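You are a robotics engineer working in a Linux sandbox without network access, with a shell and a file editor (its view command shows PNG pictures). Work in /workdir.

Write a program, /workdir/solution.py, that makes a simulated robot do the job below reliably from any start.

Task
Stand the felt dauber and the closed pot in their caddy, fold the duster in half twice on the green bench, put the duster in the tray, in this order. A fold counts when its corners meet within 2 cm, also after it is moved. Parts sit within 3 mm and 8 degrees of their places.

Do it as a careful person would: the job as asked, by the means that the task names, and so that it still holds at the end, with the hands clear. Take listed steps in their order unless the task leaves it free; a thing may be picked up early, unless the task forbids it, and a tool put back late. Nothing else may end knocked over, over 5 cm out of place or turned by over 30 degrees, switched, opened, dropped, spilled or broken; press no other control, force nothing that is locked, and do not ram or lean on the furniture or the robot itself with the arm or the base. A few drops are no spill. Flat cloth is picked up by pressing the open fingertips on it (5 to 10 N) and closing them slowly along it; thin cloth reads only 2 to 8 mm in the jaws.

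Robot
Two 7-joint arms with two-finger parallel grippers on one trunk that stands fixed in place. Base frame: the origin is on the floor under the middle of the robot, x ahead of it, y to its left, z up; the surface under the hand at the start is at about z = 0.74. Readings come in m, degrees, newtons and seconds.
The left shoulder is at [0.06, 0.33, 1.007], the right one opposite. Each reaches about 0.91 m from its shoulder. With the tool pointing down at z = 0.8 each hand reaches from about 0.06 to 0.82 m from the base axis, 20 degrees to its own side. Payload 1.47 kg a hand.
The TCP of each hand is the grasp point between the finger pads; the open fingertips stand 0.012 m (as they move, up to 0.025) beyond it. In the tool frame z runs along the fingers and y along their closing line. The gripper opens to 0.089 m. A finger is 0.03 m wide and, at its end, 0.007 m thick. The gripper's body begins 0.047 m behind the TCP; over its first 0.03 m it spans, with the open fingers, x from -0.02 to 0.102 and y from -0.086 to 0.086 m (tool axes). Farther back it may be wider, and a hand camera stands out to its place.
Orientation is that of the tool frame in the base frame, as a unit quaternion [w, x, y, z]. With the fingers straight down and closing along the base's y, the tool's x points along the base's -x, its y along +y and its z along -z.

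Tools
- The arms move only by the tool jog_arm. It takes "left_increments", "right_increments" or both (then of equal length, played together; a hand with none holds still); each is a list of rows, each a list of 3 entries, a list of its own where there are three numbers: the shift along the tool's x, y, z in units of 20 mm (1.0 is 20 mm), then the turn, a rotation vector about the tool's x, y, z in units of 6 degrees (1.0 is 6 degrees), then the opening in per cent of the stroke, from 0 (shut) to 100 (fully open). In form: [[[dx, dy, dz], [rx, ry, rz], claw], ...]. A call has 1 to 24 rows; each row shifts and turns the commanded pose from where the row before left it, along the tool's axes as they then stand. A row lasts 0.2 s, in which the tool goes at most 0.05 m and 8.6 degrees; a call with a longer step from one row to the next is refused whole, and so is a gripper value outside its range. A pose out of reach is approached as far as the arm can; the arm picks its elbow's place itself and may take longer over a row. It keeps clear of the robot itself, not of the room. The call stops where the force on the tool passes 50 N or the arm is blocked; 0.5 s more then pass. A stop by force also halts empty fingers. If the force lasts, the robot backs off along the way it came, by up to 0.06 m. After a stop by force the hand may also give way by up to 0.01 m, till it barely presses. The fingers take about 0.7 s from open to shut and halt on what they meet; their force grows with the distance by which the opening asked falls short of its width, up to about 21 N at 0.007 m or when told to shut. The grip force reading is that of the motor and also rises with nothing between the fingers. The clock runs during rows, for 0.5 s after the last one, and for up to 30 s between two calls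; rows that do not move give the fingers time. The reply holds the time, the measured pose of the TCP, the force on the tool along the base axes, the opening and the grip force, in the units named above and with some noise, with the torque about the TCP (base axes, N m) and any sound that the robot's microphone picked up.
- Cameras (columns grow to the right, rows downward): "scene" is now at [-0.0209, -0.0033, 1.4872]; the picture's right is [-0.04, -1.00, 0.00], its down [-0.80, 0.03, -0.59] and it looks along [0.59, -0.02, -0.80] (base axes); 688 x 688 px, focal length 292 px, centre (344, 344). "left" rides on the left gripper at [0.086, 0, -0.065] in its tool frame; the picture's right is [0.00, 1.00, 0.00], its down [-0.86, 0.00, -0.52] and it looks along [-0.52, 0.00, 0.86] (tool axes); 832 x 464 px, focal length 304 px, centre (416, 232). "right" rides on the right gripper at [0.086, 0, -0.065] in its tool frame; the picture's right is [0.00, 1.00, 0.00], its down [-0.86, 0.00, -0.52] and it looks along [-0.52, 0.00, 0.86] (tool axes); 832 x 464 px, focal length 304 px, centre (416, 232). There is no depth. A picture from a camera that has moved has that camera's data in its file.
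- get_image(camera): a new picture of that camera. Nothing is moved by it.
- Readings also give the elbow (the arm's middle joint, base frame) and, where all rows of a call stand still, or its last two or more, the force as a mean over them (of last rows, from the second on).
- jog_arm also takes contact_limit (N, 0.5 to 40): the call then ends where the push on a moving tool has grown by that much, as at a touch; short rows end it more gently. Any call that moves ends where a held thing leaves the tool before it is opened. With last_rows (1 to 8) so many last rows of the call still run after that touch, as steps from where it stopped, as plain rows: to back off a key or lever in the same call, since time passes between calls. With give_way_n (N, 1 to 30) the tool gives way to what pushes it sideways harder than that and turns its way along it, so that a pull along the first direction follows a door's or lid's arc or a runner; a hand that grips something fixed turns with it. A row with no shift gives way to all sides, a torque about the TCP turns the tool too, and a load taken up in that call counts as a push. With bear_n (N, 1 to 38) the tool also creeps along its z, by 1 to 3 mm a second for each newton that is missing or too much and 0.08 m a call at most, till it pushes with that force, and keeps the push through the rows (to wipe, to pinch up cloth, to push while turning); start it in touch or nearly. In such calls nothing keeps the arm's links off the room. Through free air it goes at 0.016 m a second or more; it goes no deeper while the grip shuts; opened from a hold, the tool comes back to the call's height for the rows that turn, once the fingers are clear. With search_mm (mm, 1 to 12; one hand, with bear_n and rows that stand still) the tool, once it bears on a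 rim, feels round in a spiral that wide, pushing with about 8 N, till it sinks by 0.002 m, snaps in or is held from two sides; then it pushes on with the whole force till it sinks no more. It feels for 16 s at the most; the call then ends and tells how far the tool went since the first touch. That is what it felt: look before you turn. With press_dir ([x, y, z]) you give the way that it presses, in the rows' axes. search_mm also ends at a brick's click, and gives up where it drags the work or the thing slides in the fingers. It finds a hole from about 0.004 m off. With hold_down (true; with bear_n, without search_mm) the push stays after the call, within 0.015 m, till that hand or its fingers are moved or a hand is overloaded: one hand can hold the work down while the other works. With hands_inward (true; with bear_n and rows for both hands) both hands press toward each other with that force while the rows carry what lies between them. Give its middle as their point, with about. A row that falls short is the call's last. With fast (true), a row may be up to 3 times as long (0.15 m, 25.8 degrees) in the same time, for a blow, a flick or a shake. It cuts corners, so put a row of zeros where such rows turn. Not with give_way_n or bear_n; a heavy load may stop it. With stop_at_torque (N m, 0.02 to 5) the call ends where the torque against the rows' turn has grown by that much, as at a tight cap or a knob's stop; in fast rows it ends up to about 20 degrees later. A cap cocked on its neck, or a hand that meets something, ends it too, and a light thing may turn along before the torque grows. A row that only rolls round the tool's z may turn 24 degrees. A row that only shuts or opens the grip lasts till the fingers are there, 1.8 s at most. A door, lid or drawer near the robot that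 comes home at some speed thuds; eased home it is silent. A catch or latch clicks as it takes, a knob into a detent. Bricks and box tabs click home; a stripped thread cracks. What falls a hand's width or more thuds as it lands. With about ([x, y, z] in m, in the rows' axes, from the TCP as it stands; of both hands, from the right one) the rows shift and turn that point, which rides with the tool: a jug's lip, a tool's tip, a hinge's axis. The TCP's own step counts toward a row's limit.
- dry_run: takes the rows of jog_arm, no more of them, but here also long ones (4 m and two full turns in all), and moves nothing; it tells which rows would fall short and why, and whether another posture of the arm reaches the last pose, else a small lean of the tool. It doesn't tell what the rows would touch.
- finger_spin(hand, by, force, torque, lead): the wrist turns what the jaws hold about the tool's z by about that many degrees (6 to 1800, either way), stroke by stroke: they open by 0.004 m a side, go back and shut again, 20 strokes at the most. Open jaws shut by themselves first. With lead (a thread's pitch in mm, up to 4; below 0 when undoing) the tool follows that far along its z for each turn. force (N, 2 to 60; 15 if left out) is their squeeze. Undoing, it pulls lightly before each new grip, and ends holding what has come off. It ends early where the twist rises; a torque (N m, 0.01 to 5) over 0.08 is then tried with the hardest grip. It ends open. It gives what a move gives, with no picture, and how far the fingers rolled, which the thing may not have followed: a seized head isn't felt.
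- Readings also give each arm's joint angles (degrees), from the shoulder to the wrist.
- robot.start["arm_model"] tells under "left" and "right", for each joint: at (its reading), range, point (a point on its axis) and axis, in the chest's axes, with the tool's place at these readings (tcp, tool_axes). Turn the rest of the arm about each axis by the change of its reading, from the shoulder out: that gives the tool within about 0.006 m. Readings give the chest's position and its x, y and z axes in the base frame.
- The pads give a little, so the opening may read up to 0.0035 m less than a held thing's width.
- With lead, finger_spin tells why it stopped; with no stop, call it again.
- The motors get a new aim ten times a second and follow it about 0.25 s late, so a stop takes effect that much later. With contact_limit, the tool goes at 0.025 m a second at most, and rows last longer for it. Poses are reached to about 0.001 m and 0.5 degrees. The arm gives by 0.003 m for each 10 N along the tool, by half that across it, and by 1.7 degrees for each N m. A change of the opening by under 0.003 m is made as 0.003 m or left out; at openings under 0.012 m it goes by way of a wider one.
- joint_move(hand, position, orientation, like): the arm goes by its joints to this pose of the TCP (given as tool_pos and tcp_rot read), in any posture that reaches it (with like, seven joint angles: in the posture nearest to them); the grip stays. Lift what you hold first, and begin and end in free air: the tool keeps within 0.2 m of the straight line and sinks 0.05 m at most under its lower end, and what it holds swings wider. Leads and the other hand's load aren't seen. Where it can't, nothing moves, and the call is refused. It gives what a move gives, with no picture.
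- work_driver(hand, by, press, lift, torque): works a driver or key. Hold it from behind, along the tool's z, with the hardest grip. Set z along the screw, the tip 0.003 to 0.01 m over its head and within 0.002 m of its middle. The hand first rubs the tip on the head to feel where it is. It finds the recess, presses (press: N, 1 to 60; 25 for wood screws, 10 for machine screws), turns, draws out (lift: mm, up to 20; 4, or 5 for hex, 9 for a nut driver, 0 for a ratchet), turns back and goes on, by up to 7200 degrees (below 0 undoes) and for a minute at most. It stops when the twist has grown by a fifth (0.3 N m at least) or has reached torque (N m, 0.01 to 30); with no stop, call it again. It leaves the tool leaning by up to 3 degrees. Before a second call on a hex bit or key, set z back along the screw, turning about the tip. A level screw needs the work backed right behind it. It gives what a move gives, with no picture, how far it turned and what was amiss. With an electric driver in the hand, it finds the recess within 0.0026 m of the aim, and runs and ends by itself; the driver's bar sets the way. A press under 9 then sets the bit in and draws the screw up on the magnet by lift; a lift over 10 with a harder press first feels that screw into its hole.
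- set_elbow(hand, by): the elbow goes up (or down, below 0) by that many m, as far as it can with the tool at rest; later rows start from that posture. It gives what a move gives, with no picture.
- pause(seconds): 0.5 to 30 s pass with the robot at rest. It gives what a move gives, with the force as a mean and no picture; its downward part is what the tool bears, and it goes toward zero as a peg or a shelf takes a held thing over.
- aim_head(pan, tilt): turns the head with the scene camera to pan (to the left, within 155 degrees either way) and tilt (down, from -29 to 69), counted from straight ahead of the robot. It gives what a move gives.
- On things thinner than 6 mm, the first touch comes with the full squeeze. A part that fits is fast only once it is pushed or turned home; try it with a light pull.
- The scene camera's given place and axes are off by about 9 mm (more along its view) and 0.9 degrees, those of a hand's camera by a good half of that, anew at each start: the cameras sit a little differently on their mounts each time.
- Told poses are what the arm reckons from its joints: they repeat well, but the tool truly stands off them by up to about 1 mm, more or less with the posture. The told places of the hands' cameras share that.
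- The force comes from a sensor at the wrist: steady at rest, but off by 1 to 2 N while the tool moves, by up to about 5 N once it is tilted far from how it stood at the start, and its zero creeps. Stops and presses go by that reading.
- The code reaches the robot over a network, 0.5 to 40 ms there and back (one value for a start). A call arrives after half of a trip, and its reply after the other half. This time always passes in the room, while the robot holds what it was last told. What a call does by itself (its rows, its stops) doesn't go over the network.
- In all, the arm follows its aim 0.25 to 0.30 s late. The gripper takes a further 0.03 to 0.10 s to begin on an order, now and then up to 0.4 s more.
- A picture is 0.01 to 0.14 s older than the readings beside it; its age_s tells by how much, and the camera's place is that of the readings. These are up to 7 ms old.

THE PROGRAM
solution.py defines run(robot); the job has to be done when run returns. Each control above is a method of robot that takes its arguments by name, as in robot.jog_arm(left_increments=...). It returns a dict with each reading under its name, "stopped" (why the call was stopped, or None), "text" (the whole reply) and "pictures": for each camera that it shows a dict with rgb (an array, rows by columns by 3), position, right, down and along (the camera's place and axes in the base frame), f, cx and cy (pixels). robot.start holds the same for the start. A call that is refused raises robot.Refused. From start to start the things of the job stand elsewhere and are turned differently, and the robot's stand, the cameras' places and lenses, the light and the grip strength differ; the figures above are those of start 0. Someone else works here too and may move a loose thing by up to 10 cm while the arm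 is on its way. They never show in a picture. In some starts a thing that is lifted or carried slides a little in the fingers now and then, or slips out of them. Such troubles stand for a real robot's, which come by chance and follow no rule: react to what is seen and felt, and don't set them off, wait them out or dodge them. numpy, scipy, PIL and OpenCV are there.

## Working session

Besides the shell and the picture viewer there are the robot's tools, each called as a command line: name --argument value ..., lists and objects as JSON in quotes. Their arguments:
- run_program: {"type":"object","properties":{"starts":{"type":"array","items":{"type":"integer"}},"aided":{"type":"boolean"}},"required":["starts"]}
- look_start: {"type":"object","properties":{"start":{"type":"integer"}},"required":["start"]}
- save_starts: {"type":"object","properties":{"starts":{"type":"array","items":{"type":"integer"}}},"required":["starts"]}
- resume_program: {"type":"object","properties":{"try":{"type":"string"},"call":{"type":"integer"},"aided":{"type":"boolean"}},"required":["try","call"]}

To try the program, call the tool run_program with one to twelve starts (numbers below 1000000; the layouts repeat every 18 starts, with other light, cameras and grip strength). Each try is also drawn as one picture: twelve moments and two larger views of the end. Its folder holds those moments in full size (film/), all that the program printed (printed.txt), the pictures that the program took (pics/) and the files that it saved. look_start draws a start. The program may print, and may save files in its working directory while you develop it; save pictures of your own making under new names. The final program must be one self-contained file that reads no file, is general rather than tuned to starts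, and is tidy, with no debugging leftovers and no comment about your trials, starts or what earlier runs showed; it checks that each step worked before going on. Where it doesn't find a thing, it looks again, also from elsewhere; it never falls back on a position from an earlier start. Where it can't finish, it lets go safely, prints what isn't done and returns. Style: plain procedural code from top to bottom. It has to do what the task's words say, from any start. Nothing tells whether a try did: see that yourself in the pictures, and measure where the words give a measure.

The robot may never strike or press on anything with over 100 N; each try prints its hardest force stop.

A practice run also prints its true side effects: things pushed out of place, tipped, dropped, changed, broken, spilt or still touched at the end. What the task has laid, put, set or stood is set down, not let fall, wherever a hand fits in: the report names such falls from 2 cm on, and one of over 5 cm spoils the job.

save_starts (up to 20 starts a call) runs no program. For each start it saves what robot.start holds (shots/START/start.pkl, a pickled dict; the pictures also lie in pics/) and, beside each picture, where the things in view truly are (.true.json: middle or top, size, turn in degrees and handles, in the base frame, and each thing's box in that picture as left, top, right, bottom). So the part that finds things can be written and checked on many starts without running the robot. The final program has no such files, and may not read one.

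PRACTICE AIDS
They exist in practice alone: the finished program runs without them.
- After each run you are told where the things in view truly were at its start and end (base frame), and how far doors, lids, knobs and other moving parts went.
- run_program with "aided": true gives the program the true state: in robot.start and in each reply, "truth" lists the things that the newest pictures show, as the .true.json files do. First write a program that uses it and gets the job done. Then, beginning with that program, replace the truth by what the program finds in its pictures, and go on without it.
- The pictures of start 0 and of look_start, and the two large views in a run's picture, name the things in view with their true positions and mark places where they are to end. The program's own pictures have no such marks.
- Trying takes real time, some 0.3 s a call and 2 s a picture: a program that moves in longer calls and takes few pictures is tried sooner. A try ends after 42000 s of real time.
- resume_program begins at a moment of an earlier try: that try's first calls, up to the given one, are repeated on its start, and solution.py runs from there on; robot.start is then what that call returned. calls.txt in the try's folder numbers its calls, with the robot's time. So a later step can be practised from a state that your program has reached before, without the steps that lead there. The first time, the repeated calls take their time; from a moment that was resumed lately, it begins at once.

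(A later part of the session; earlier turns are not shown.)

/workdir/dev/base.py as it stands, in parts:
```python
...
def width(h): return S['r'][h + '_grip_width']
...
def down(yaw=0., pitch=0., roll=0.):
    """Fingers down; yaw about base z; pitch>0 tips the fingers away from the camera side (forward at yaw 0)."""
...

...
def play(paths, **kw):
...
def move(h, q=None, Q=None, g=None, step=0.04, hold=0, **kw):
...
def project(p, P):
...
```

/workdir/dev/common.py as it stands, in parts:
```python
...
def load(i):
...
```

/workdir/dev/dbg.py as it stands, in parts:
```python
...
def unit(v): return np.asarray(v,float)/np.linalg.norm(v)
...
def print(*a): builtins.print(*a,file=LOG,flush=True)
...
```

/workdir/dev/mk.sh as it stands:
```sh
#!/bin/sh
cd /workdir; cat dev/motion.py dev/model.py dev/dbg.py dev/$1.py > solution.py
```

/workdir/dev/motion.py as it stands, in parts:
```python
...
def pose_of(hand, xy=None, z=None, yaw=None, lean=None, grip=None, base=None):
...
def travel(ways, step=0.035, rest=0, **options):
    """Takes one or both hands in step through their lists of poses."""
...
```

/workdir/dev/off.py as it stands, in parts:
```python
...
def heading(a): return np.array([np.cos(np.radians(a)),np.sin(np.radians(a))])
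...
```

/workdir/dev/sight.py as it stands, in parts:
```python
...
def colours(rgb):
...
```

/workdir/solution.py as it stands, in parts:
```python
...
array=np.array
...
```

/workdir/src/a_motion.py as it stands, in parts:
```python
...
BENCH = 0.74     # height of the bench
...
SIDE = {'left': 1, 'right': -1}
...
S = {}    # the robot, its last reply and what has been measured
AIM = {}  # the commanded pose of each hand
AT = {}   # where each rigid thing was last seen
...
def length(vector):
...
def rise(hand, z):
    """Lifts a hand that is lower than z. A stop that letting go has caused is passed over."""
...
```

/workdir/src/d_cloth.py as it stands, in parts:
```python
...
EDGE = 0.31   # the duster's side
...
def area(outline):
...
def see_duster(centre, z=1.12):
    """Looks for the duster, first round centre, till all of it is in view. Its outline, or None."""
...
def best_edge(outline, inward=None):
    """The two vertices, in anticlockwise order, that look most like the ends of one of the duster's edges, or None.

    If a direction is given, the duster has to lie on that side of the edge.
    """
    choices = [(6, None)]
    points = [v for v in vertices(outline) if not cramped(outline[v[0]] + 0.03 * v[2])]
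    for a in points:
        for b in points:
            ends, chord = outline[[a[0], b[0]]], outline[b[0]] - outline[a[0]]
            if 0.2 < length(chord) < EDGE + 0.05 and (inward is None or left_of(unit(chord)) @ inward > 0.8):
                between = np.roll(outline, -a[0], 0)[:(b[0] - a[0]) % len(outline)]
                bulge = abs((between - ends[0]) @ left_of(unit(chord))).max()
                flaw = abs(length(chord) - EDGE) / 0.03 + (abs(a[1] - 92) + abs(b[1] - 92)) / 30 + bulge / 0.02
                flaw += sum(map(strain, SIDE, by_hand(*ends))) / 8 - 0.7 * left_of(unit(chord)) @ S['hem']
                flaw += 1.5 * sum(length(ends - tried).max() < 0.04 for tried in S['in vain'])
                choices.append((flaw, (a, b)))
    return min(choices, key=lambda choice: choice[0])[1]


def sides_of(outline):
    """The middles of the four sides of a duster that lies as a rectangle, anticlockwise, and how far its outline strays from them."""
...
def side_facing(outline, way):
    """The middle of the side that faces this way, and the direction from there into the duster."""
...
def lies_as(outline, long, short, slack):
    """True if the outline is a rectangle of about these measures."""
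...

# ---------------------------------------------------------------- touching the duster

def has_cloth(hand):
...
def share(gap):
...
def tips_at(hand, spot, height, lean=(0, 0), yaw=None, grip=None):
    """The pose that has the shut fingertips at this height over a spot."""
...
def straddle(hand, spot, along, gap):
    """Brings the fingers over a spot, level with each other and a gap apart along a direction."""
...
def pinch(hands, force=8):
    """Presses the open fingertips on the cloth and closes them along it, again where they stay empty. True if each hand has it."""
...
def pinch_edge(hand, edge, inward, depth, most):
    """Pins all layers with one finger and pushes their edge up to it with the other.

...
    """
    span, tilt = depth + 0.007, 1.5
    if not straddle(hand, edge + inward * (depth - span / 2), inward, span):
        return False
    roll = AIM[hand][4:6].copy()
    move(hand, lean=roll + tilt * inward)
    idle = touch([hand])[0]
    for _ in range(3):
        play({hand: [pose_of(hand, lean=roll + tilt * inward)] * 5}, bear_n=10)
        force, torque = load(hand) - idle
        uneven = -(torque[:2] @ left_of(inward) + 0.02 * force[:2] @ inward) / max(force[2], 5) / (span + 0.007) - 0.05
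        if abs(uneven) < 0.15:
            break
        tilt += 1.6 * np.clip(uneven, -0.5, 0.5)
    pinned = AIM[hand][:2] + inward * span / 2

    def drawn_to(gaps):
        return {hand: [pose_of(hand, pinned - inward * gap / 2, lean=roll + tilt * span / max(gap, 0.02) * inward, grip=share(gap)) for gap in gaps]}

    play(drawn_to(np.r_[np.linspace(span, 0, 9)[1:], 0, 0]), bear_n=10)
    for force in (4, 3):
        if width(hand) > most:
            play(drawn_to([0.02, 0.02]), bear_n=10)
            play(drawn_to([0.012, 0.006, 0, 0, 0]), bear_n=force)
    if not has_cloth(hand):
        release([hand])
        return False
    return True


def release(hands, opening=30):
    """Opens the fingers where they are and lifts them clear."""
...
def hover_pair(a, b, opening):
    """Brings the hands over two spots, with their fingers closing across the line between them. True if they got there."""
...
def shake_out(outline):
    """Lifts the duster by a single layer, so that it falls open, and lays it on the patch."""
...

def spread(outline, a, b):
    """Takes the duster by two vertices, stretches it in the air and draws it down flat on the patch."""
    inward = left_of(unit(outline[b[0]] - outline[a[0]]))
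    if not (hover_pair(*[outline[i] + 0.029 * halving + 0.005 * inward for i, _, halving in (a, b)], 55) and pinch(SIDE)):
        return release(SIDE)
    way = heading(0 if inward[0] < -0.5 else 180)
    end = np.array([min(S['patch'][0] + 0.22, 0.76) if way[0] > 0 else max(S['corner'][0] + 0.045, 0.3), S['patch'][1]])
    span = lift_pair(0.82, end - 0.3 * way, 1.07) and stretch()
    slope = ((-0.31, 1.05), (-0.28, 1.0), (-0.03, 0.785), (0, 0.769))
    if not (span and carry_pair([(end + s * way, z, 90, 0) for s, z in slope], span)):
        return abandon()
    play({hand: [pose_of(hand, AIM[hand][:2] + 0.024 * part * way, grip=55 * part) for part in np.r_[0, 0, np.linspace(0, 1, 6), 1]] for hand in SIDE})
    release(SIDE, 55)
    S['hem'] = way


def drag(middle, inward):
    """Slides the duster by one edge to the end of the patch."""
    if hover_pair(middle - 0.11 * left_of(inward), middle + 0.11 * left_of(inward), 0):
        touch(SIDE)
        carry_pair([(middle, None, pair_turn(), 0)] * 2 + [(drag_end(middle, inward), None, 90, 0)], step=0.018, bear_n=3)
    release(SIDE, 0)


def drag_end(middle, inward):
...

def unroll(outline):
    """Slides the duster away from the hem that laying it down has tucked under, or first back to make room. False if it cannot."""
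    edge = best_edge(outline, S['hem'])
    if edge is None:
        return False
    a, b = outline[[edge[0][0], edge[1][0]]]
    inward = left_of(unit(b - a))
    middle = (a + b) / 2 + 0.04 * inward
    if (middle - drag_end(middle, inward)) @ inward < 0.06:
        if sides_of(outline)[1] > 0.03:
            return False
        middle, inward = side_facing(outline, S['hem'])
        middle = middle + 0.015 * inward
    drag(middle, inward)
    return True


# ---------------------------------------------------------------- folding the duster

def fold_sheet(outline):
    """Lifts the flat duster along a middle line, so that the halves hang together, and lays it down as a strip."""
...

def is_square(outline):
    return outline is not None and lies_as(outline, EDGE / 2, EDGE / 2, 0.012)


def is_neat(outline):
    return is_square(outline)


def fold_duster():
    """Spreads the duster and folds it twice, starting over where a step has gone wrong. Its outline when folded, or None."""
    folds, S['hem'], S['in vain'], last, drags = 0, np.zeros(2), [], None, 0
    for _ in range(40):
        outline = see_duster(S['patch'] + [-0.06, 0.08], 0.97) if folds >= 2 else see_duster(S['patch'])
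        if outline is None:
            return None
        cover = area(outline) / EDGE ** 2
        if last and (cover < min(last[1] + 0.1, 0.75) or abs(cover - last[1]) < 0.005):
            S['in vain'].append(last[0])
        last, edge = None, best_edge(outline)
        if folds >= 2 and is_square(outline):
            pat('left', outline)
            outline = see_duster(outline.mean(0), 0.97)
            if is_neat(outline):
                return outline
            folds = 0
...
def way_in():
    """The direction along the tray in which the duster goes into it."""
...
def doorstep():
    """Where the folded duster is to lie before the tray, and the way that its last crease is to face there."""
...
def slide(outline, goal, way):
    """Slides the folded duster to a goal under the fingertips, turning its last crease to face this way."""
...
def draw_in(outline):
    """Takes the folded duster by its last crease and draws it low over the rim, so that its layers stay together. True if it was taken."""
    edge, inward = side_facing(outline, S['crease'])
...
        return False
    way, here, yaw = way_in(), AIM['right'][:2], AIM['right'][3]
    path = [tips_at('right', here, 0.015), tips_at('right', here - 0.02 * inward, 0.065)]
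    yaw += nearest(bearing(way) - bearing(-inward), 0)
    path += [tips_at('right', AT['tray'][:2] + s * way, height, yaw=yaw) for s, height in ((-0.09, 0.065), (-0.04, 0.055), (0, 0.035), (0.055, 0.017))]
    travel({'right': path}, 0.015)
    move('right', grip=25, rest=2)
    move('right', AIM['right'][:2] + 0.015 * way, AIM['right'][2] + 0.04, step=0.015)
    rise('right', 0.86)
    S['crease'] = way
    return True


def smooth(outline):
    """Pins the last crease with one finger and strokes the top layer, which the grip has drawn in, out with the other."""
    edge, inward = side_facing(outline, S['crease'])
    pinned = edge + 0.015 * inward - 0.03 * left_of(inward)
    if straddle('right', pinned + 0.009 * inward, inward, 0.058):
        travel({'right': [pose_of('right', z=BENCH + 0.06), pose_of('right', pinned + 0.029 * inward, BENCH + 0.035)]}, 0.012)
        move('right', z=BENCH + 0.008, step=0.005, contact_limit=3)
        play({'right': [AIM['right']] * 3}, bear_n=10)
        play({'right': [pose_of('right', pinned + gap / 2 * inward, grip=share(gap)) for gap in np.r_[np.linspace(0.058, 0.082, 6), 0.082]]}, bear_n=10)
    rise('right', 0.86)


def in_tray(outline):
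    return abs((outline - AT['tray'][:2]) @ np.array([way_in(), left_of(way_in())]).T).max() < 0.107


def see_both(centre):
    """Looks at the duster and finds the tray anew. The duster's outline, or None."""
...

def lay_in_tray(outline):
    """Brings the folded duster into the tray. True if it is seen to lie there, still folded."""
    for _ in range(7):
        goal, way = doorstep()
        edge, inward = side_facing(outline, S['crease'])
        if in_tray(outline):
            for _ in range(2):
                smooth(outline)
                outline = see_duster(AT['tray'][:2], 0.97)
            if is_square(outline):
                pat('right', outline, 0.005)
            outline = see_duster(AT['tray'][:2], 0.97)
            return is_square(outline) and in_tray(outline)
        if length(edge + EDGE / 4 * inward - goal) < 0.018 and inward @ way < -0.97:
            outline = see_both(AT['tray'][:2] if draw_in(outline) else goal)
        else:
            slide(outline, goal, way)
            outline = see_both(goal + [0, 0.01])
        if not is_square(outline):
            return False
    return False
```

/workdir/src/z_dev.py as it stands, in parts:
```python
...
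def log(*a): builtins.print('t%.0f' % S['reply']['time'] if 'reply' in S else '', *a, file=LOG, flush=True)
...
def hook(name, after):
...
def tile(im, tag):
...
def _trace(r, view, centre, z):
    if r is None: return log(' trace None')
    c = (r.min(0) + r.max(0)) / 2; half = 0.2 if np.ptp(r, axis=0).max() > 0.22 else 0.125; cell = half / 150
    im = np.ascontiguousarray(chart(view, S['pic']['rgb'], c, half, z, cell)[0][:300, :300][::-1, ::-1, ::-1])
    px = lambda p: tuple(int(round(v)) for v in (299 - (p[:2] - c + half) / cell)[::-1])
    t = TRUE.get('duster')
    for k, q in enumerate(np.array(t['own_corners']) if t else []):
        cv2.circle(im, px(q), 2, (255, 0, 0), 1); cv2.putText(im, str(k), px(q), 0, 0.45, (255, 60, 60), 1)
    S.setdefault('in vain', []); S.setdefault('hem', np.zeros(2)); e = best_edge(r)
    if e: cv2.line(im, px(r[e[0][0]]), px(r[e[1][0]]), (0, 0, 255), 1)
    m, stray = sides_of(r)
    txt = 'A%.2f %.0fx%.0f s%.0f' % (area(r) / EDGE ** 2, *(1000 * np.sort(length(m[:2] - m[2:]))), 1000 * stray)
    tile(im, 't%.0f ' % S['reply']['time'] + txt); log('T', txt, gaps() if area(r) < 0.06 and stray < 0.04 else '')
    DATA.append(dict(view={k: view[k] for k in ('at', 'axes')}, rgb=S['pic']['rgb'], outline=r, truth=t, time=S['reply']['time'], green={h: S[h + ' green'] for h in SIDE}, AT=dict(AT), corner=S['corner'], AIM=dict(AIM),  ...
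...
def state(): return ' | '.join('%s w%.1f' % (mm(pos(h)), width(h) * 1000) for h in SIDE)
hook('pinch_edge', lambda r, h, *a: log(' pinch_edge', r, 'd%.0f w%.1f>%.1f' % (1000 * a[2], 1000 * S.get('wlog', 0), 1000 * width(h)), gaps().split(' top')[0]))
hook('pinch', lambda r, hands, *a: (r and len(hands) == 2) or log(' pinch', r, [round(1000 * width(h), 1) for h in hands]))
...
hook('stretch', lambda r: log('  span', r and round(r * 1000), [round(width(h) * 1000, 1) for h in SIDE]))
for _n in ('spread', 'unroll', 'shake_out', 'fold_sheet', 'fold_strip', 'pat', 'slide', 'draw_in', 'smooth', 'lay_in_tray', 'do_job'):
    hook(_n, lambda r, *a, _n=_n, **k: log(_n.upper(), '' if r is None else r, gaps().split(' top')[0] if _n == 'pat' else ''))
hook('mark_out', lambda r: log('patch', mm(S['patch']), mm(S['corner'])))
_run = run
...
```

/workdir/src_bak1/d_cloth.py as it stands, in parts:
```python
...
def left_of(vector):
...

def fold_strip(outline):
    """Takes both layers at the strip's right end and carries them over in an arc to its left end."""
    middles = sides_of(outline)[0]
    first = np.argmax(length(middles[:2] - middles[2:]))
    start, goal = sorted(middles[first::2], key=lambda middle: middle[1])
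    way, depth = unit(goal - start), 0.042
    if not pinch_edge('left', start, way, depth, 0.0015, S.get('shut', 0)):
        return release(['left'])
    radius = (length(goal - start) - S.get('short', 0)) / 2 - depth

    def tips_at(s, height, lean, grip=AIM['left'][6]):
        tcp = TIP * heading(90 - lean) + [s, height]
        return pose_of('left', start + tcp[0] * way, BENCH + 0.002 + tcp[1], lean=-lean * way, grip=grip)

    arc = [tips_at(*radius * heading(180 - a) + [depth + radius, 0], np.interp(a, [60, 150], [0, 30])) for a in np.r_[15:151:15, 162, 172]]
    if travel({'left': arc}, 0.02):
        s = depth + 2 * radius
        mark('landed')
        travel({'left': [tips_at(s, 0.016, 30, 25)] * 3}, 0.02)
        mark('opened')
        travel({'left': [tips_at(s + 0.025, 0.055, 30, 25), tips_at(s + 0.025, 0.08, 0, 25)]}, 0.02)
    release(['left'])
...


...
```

```bash
cd /workdir/src; python3 - <<'E'
import re
s=open('d_cloth.py').read()
def rep(a,b):
    global s
    assert s.count(a)==1,a
    s=s.replace(a,b)
def func(name,new):
    global s
    m=re.search(r'^def %s\(.*?(?=^def |^# ---|\Z)'%name,s,re.S|re.M); s=s[:m.start()]+(new.strip('\n')+'\n\n\n' if new else '')+s[m.end():]
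rep('''# ---------------------------------------------------------------- touching the duster''','''def is_square(outline):
    """True if the duster lies folded twice, even if its layers have shifted."""
    return outline is not None and lies_as(outline, EDGE / 2 + 0.012, EDGE / 2, 0.018)


def stagger(outline):
    """How far the top layer's edges show inside the outline at the open corner: at the side opposite the last crease and at the other."""
    sides = [side_facing(outline, way) for way in (-S['crease'], left_of(S['crease']))]
    corner = sides[0][0] + sides[1][0] - sides_of(outline)[0].mean(0)
    depth, run = np.meshgrid(np.arange(0, 0.05, 0.0005), np.arange(0, 0.03, 0.001), indexing='ij')
    light, found = S['view']['colour'] @ np.float32([0.5, 0, 1]), []
    for (_, inward), (_, along) in (sides, sides[::-1]):
        step = 0
        for slant in np.linspace(-0.25, 0.25, 11):
            spots = corner + (depth + slant * run)[..., None] * inward + (run + 0.006)[..., None] * along
            pixels = project(S['view'], np.dstack([spots, np.full(depth.shape, BENCH + 0.008)]))
            patch = cv2.remap(light.astype(np.float32), pixels.astype(np.float32), None, cv2.INTER_LINEAR)
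            step = np.maximum(step, np.median(gaussian_filter1d(patch, 1, 0, 1) - gaussian_filter1d(patch, 8, 0, 1), 1))
        edges = np.flatnonzero((step > 0.0075) & (-step == minimum_filter1d(-step, 13)))
        found.append(depth[edges.max(initial=0), 0])
    return np.array(found)


# ---------------------------------------------------------------- touching the duster''')
rep('''def is_square(outline):
    return outline is not None and lies_as(outline, EDGE / 2, EDGE / 2, 0.012)


''','')
func('is_neat','''
def is_neat(outline):
    return is_square(outline) and length(stagger(outline)) < 0.026
''')
# pinch_edge tells the kind of bunch
rep('''    A bunch thicker than most lies crosswise and is gripped anew. True if the hand has the cloth.''','''    A bunch thicker than most lies crosswise and is gripped anew. Gives its first thickness, or None if the hand is empty.''')
rep('''    if not straddle(hand, edge + inward * (depth - span / 2), inward, span):
        return False''','''    if not straddle(hand, edge + inward * (depth - span / 2), inward, span):
        return None''')
rep('''    for force in (4, 3):
''','''    thickness = width(hand)
    for force in (4, 3):
''')
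rep('''    if not has_cloth(hand):
        release([hand])
        return False
    return True
''','''    return thickness if has_cloth(hand) else release([hand])
''')
func('fold_strip','''
def fold_strip(outline):
    """Takes both layers at the strip's right end and carries them over in an arc to its left end."""
    middles = sides_of(outline)[0]
    start, goal = sorted(middles[np.argmax(length(middles[:2] - middles[2:]))::2], key=lambda middle: middle[1])
    way, depth = unit(goal - start), 0.042
    S['crease'] = -way
    thickness = pinch_edge('left', start, way, depth, 0.0078)
    if not thickness:
        return
    doubled = 0.0055 < thickness < 0.0078
    radius = (length(goal - start) - (0.009 if doubled else 0.019)) / 2 - depth
    way = unit(way - 0.018 * left_of(way))
    arc = [(radius * (1 - np.cos(a)), radius * np.sin(a), np.interp(a, [1.05, 2.6], [0, 30]), 0) for a in np.radians(np.r_[15:151:15, 162, 172])]
    off = [(2 * radius, 0.014, 30, 25)] * 3 + [(2 * radius + 0.025, 0.053, 30, 25), (2 * radius + 0.025, 0.078, 0, 25)]
    arc, off = ([tips_at('left', start + (depth + s) * way, height + 0.002, -lean * way, grip=grip) for s, height, lean, grip in steps] for steps in (arc, off))
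    if travel({'left': arc}, 0.02) and not travel({'left': off}, 0.02):
        travel({'left': off[2:]}, 0.02)
    release(['left'])
''')
func('pat','''
def pat(outline):
    """Brushes the open side of the folded duster, which the grip has bent up, outward and presses it down."""
    edge, inward = side_facing(outline, -S['crease'])
    for aside in (0, 0.055):
        spot = edge + aside * left_of(inward)
        if straddle('left', spot + 0.075 * inward, left_of(inward), 0):
            travel({'left': [tips_at('left', spot + s * inward, height) for s, height in ((0.075, 0.018), (0.02, 0.012))]}, 0.015)
            move('left', z=BENCH + 0.008, step=0.005, contact_limit=3)
            play({'left': [AIM['left']] * 6}, bear_n=15)
    rise('left', 0.86)
''')
rep("    choices = [(6, None)]","    choices = [(12, None)]")
rep("if 0.2 < length(chord) < EDGE","if 0.17 < length(chord) < EDGE")
rep('''def spread(outline, a, b):
    """Takes the duster by two vertices, stretches it in the air and draws it down flat on the patch."""
    inward = left_of(unit(outline[b[0]] - outline[a[0]]))
    if not (hover_pair(*[outline[i] + 0.029 * halving + 0.005 * inward for i, _, halving in (a, b)], 55) and pinch(SIDE)):
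        return release(SIDE)
    way = heading(0 if inward[0] < -0.5 else 180)''','''def spread(outline, a, b, top_only, over):
    """Takes the duster by two vertices, stretches it in the air and draws it down flat on the patch, turned over if that is asked."""
    inward = left_of(unit(outline[b[0]] - outline[a[0]]))
    deep, opening, force = (0.013, 45, 6) if top_only else (0.005, 55, 8)
    if not (hover_pair(*[outline[i] + 0.029 * halving + deep * inward for i, _, halving in (a, b)], opening) and pinch(SIDE, force)):
        return release(SIDE)
    way = heading(0 if (inward[0] < -0.5) != over else 180)''')
rep("min(S['patch'][0] + 0.22, 0.76)","min(S['patch'][0] + 0.22, 0.75)")
func('unroll','''
def unroll(outline):
    """Slides the duster away from the side that may be tucked under, after sliding it back if there is no room. False if it cannot."""
    for _ in range(2):
        edge = best_edge(outline, S['hem'])
        if edge is None:
            return False
        a, b = outline[[edge[0][0], edge[1][0]]]
        inward = left_of(unit(b - a))
        middle = (a + b) / 2 + 0.04 * inward
        if (middle - drag_end(middle, inward)) @ inward > 0.06:
            drag(middle, inward)
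            return True
        middle, inward = side_facing(outline, S['hem'])
        drag(middle + 0.02 * inward, inward)
        outline = see_duster(S['patch'])
        if outline is None:
            break
    return False
''')
rep("middle - 0.11 * left_of(inward), middle + 0.11 * left_of(inward)","middle - 0.1 * left_of(inward), middle + 0.1 * left_of(inward)")
func('fold_duster','''
def cover(outline):
    return area(outline) / EDGE ** 2


def lay_flat(outline):
    """Works on the duster till it lies flat and open. Its outline, or None."""
    S['hem'], S['in vain'], stalls, fails = np.zeros(2), [], 0, 0
    for _ in range(30):
        if outline is None or lies_as(outline, EDGE, EDGE, 0.011) and cover(outline) > (0.965 if stalls else 0.985):
            return outline
        before, edge = outline, best_edge(outline)
        if S['hem'].any() and stalls < 2 and cover(outline) > 0.74:
            unroll(outline)
            outline = see_duster(S['patch'])
            if outline is not None and cover(outline) < cover(before) + 0.01:
                S['hem'], stalls = -S['hem'], stalls + 1
        elif edge and fails < 3:
            spread(outline, *edge, top_only=fails > 0 and cover(outline) < 0.6, over=stalls > 0)
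            outline, stalls = see_duster(S['patch']), 0
            if outline is not None:
                fails = fails + 1 if cover(outline) < min(cover(before) + 0.1, 0.74) else 0
                if length(outline.mean(0) - before.mean(0)) < 0.02:
                    S['in vain'].append(before[[edge[0][0], edge[1][0]]])
        else:
            shake_out(outline)
            outline, fails = see_duster(S['patch']), 0
    return None


def fold_duster():
    """Spreads the duster and folds it twice, starting over where a step has gone wrong. Its outline when folded, or None."""
    outline = see_duster(S['patch'])
    for _ in range(8):
        outline = lay_flat(outline)
        if outline is None:
            break
        fold_sheet(outline)
        outline = see_duster(S['patch'])
        for _ in range(2):
            if outline is not None and lies_as(outline, EDGE, EDGE / 2, 0.008):
                fold_strip(outline)
                outline = see_duster(S['patch'] + [-0.06, 0.08], 0.97)
                if is_square(outline):
                    pat(outline)
                    outline = see_duster(outline.mean(0), 0.97)
                    if is_neat(outline):
                        return outline
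    return None
''')
rep('''    if not pinch_edge('right', edge, inward, 0.05, 0.02):
        return False''','''    thickness = pinch_edge('right', edge, inward, 0.05, 0.02)
    if not thickness:
        return False''')
rep("(0.055, 0.017))]","(0.058 if thickness > 0.009 else 0.035, 0.017))]")
rep('''    pinned = edge + 0.015 * inward - 0.03 * left_of(inward)
''','''    pinned = edge + 0.015 * inward - 0.03 * left_of(inward)
    back = np.clip((edge - AT['tray'][:2]) @ inward + 0.085, 0, 0.015)
''')
rep('''        play({'right': [pose_of('right', pinned + gap / 2 * inward, grip=share(gap)) for gap in np.r_[np.linspace(0.058, 0.082, 6), 0.082]]}, bear_n=10)''',
'''        play({'right': [pose_of('right', pinned + (0.029 + part * (0.012 - back)) * inward, grip=share(0.058 + part * 0.024))
                        for part in np.r_[np.linspace(0, 1, 6), 1]]}, bear_n=10)''')
rep('''def in_tray(outline):
    return abs((outline - AT['tray'][:2]) @ np.array([way_in(), left_of(way_in())]).T).max() < 0.107''','''def from_tray(outline):
    """How far the duster reaches from the tray's middle toward any of its walls."""
    return abs((outline - AT['tray'][:2]) @ np.array([way_in(), left_of(way_in())]).T).max()''')
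func('lay_in_tray','''
def lay_in_tray(outline):
    """Brings the folded duster into the tray. True if it is seen to lie there with its corners together."""
    for _ in range(7):
        if not is_square(outline) or length(outline.mean(0) - AT['tray'][:2]) < 0.16:
            break
        goal, way = doorstep()
        edge, inward = side_facing(outline, S['crease'])
        if length(edge + EDGE / 4 * inward - goal) < 0.018 and inward @ way < -0.97:
            outline = see_both(AT['tray'][:2] if draw_in(outline) else goal)
        else:
            slide(outline, goal, way)
            outline = see_both(goal + [0, 0.01])
    for strokes in range(6):
        if not is_square(outline) or from_tray(outline) > 0.115:
            return False
        if strokes == 5 or strokes and stagger(outline)[0] < 0.0115:
            break
        smooth(outline)
        outline = see_both(AT['tray'][:2])
    return length(stagger(outline)) < 0.022
''')
open('d_cloth.py','w').write(s.rstrip('\n')+'\n')
z=open('z_dev.py').read()
z=z.replace("log(' pinch_edge', r,","log(' pinch_edge', bool(r),")
z=z.replace("    tile(im, 't%.0f ' % S['reply']['time'] + txt); log('T', txt,","    if 'crease' in S and is_square(r): txt += ' st%.0f,%.0f' % tuple(1000 * stagger(r))\n    tile(im, 't%.0f ' % S['reply']['time'] + txt); log('T', txt,")
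z=z.replace("hook('mark_out'","hook('drag', lambda r, *a: log('DRAG'))\nhook('mark_out'")
open('z_dev.py','w').write(z)
E
cd ../dev; cat > sq5.py <<'E'
from o2 import *
import pickle
R=[]
for a,k,g,D in pickle.load(open('/tmp/squares.pkl','rb')):
    o=D['outline']; S['crease']=D['crease']; S['view']=dict(D['view'],colour=colours(D['rgb']))
    e,inw=side_facing(o,-D['crease']); e2,inw2=side_facing(o,left_of(D['crease'])); corner=e+e2-sides_of(o)[0].mean(0)
    C=np.array(D['truth']['own_corners'])[:,:2]-corner; st=stagger(o)*1000
    R.append((g,'g%.0f %.0f,%.0f/%.0f,%.0f%s'%(g,(C@inw).max()*1000,(C@inw2).max()*1000,*st,'' if is_square(o) else ' NSQ')))
print(' | '.join(r[1] for r in sorted(R)))
E
python3 sq5.py
```

```text
g7 5,8/0,5 | g7 5,8/1,6 | g8 7,13/1,10 | g8 7,13/1,9 | g8 8,10/0,2 | g9 9,10/2,6 | g9 9,10/9,4 | g10 5,11/0,10 | g10 10,11/12,6 | g10 9,8/9,7 | g10 10,8/10,8 | g11 7,15/1,10 | g12 7,7/1,7 | g13 3,12/16,7 | g14 13,13/11,2 | g14 8,9/8,7 | g15 13,13/11,2 | g15 10,11/11,9 | g15 13,13/12,2 | g15 12,12/12,2 | g16 14,4/13,1 | g16 14,12/12,2 | g16 12,12/12,7 | g16 10,7/11,3 | g16 11,12/1,10 | g16 16,4/14,0 | g17 13,7/14,4 | g18 8,19/8,18 | g18 15,11/10,0 | g19 12,8/12,2 | g19 9,12/5,8 | g20 5,13/0,10 | g20 14,14/14,12 | g21 23,9/23,8 | g21 17,13/14,13 | g21 21,11/1,8 | g22 14,14/16,12 | g22 18,8/10,4 | g23 16,9/18,1 | g24 12,18/9,2 | g24 25,10/26,1 | g28 23,7/23,2 | g29 21,18/18,17 | g30 12,16/16,12 | g30 22,24/48,34 | g30 23,17/16,16 | g35 4,29/1,49 | g36 42,8/42,7 | g38 15,25/48,48 | g39 9,38/7,49 | g45 27,35/24,2 | g47 25,45/25,2 | g48 41,25/28,49 | g49 40,35/2,20 | g50 45,30/12,17 | g55 34,24/44,27
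```

```bash
cd /workdir/src; cat mk.sh; cat ../dev/b1.py; wc -l *.py; cat e_main.py
```

```text
#!/bin/sh
cd /workdir/src
if [ "$1" = final ]; then cat [a-e]_*.py > ../solution.py; else cat [a-e]_*.py z_*.py $1 > ../solution.py; fi
python3 -m pyflakes ../solution.py 2>/dev/null || python3 -m py_compile ../solution.py
def truegap():
    C = np.array(TRUE['duster']['own_corners']); return max(length(a - b) for a in C for b in C)
def is_neat(outline): return is_square(outline) and truegap() < 0.024
_sd = see_duster
def see_duster(*a):
    if S['reply']['time'] > 680: raise Over
    return _sd(*a)
_dj = do_job
def do_job():
    try: return _dj()
    except Over: return 'time'
  211 a_motion.py
  226 b_sight.py
  136 c_parts.py
  557 d_cloth.py
   40 e_main.py
   98 z_dev.py
 1268 total


# ---------------------------------------------------------------- the job

def begin(robot):
    S.update(robot=robot, reply=robot.start, model=robot.start['arm_model'], chest=np.array(robot.start['chest position']))
    AT.clear()
    for hand, side in SIDE.items():
        picture = robot.start['pictures'][hand]['rgb']
        S[hand + ' mount'], S[hand + ' green'] = find_mount(picture), bench_colour(picture)
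        yaw = bearing(pos(hand) - shoulder(hand)) + side * (robot.start[hand + '_joint angles'][6] + 170)
        AIM[hand] = np.array([0, 0, 0, yaw, 0, 0, 100.])
        AIM[hand] = measured(hand)


def do_job():
    """Does the steps in their order. Gives what is not done, or None."""
    hover('left', (0.42, 0.42), 1.08, 270)
    S['corner'] = find_bench(look('left'))
    if not survey(['caddy', 'dauber', 'pot', 'lid', 'tray']):
        return 'nothing is put away, since the caddy, the tray or one of the parts was not found'
    for name in ('dauber', 'pot', 'lid'):
        if not stow(name):
            return f'the {name} is not in its place, and the steps after that are left'
    mark_out()
    for _ in range(3):
        outline = fold_duster()
        if outline is None:
            return 'the duster is not folded and not in the tray'
        if lay_in_tray(outline):
            return None
    return 'the duster does not lie folded in the tray'


def run(robot):
    begin(robot)
    left_over = do_job()
    for hand in SIDE:
        park(hand)
    print(f'Not done: {left_over}.' if left_over else 'Done.')
```

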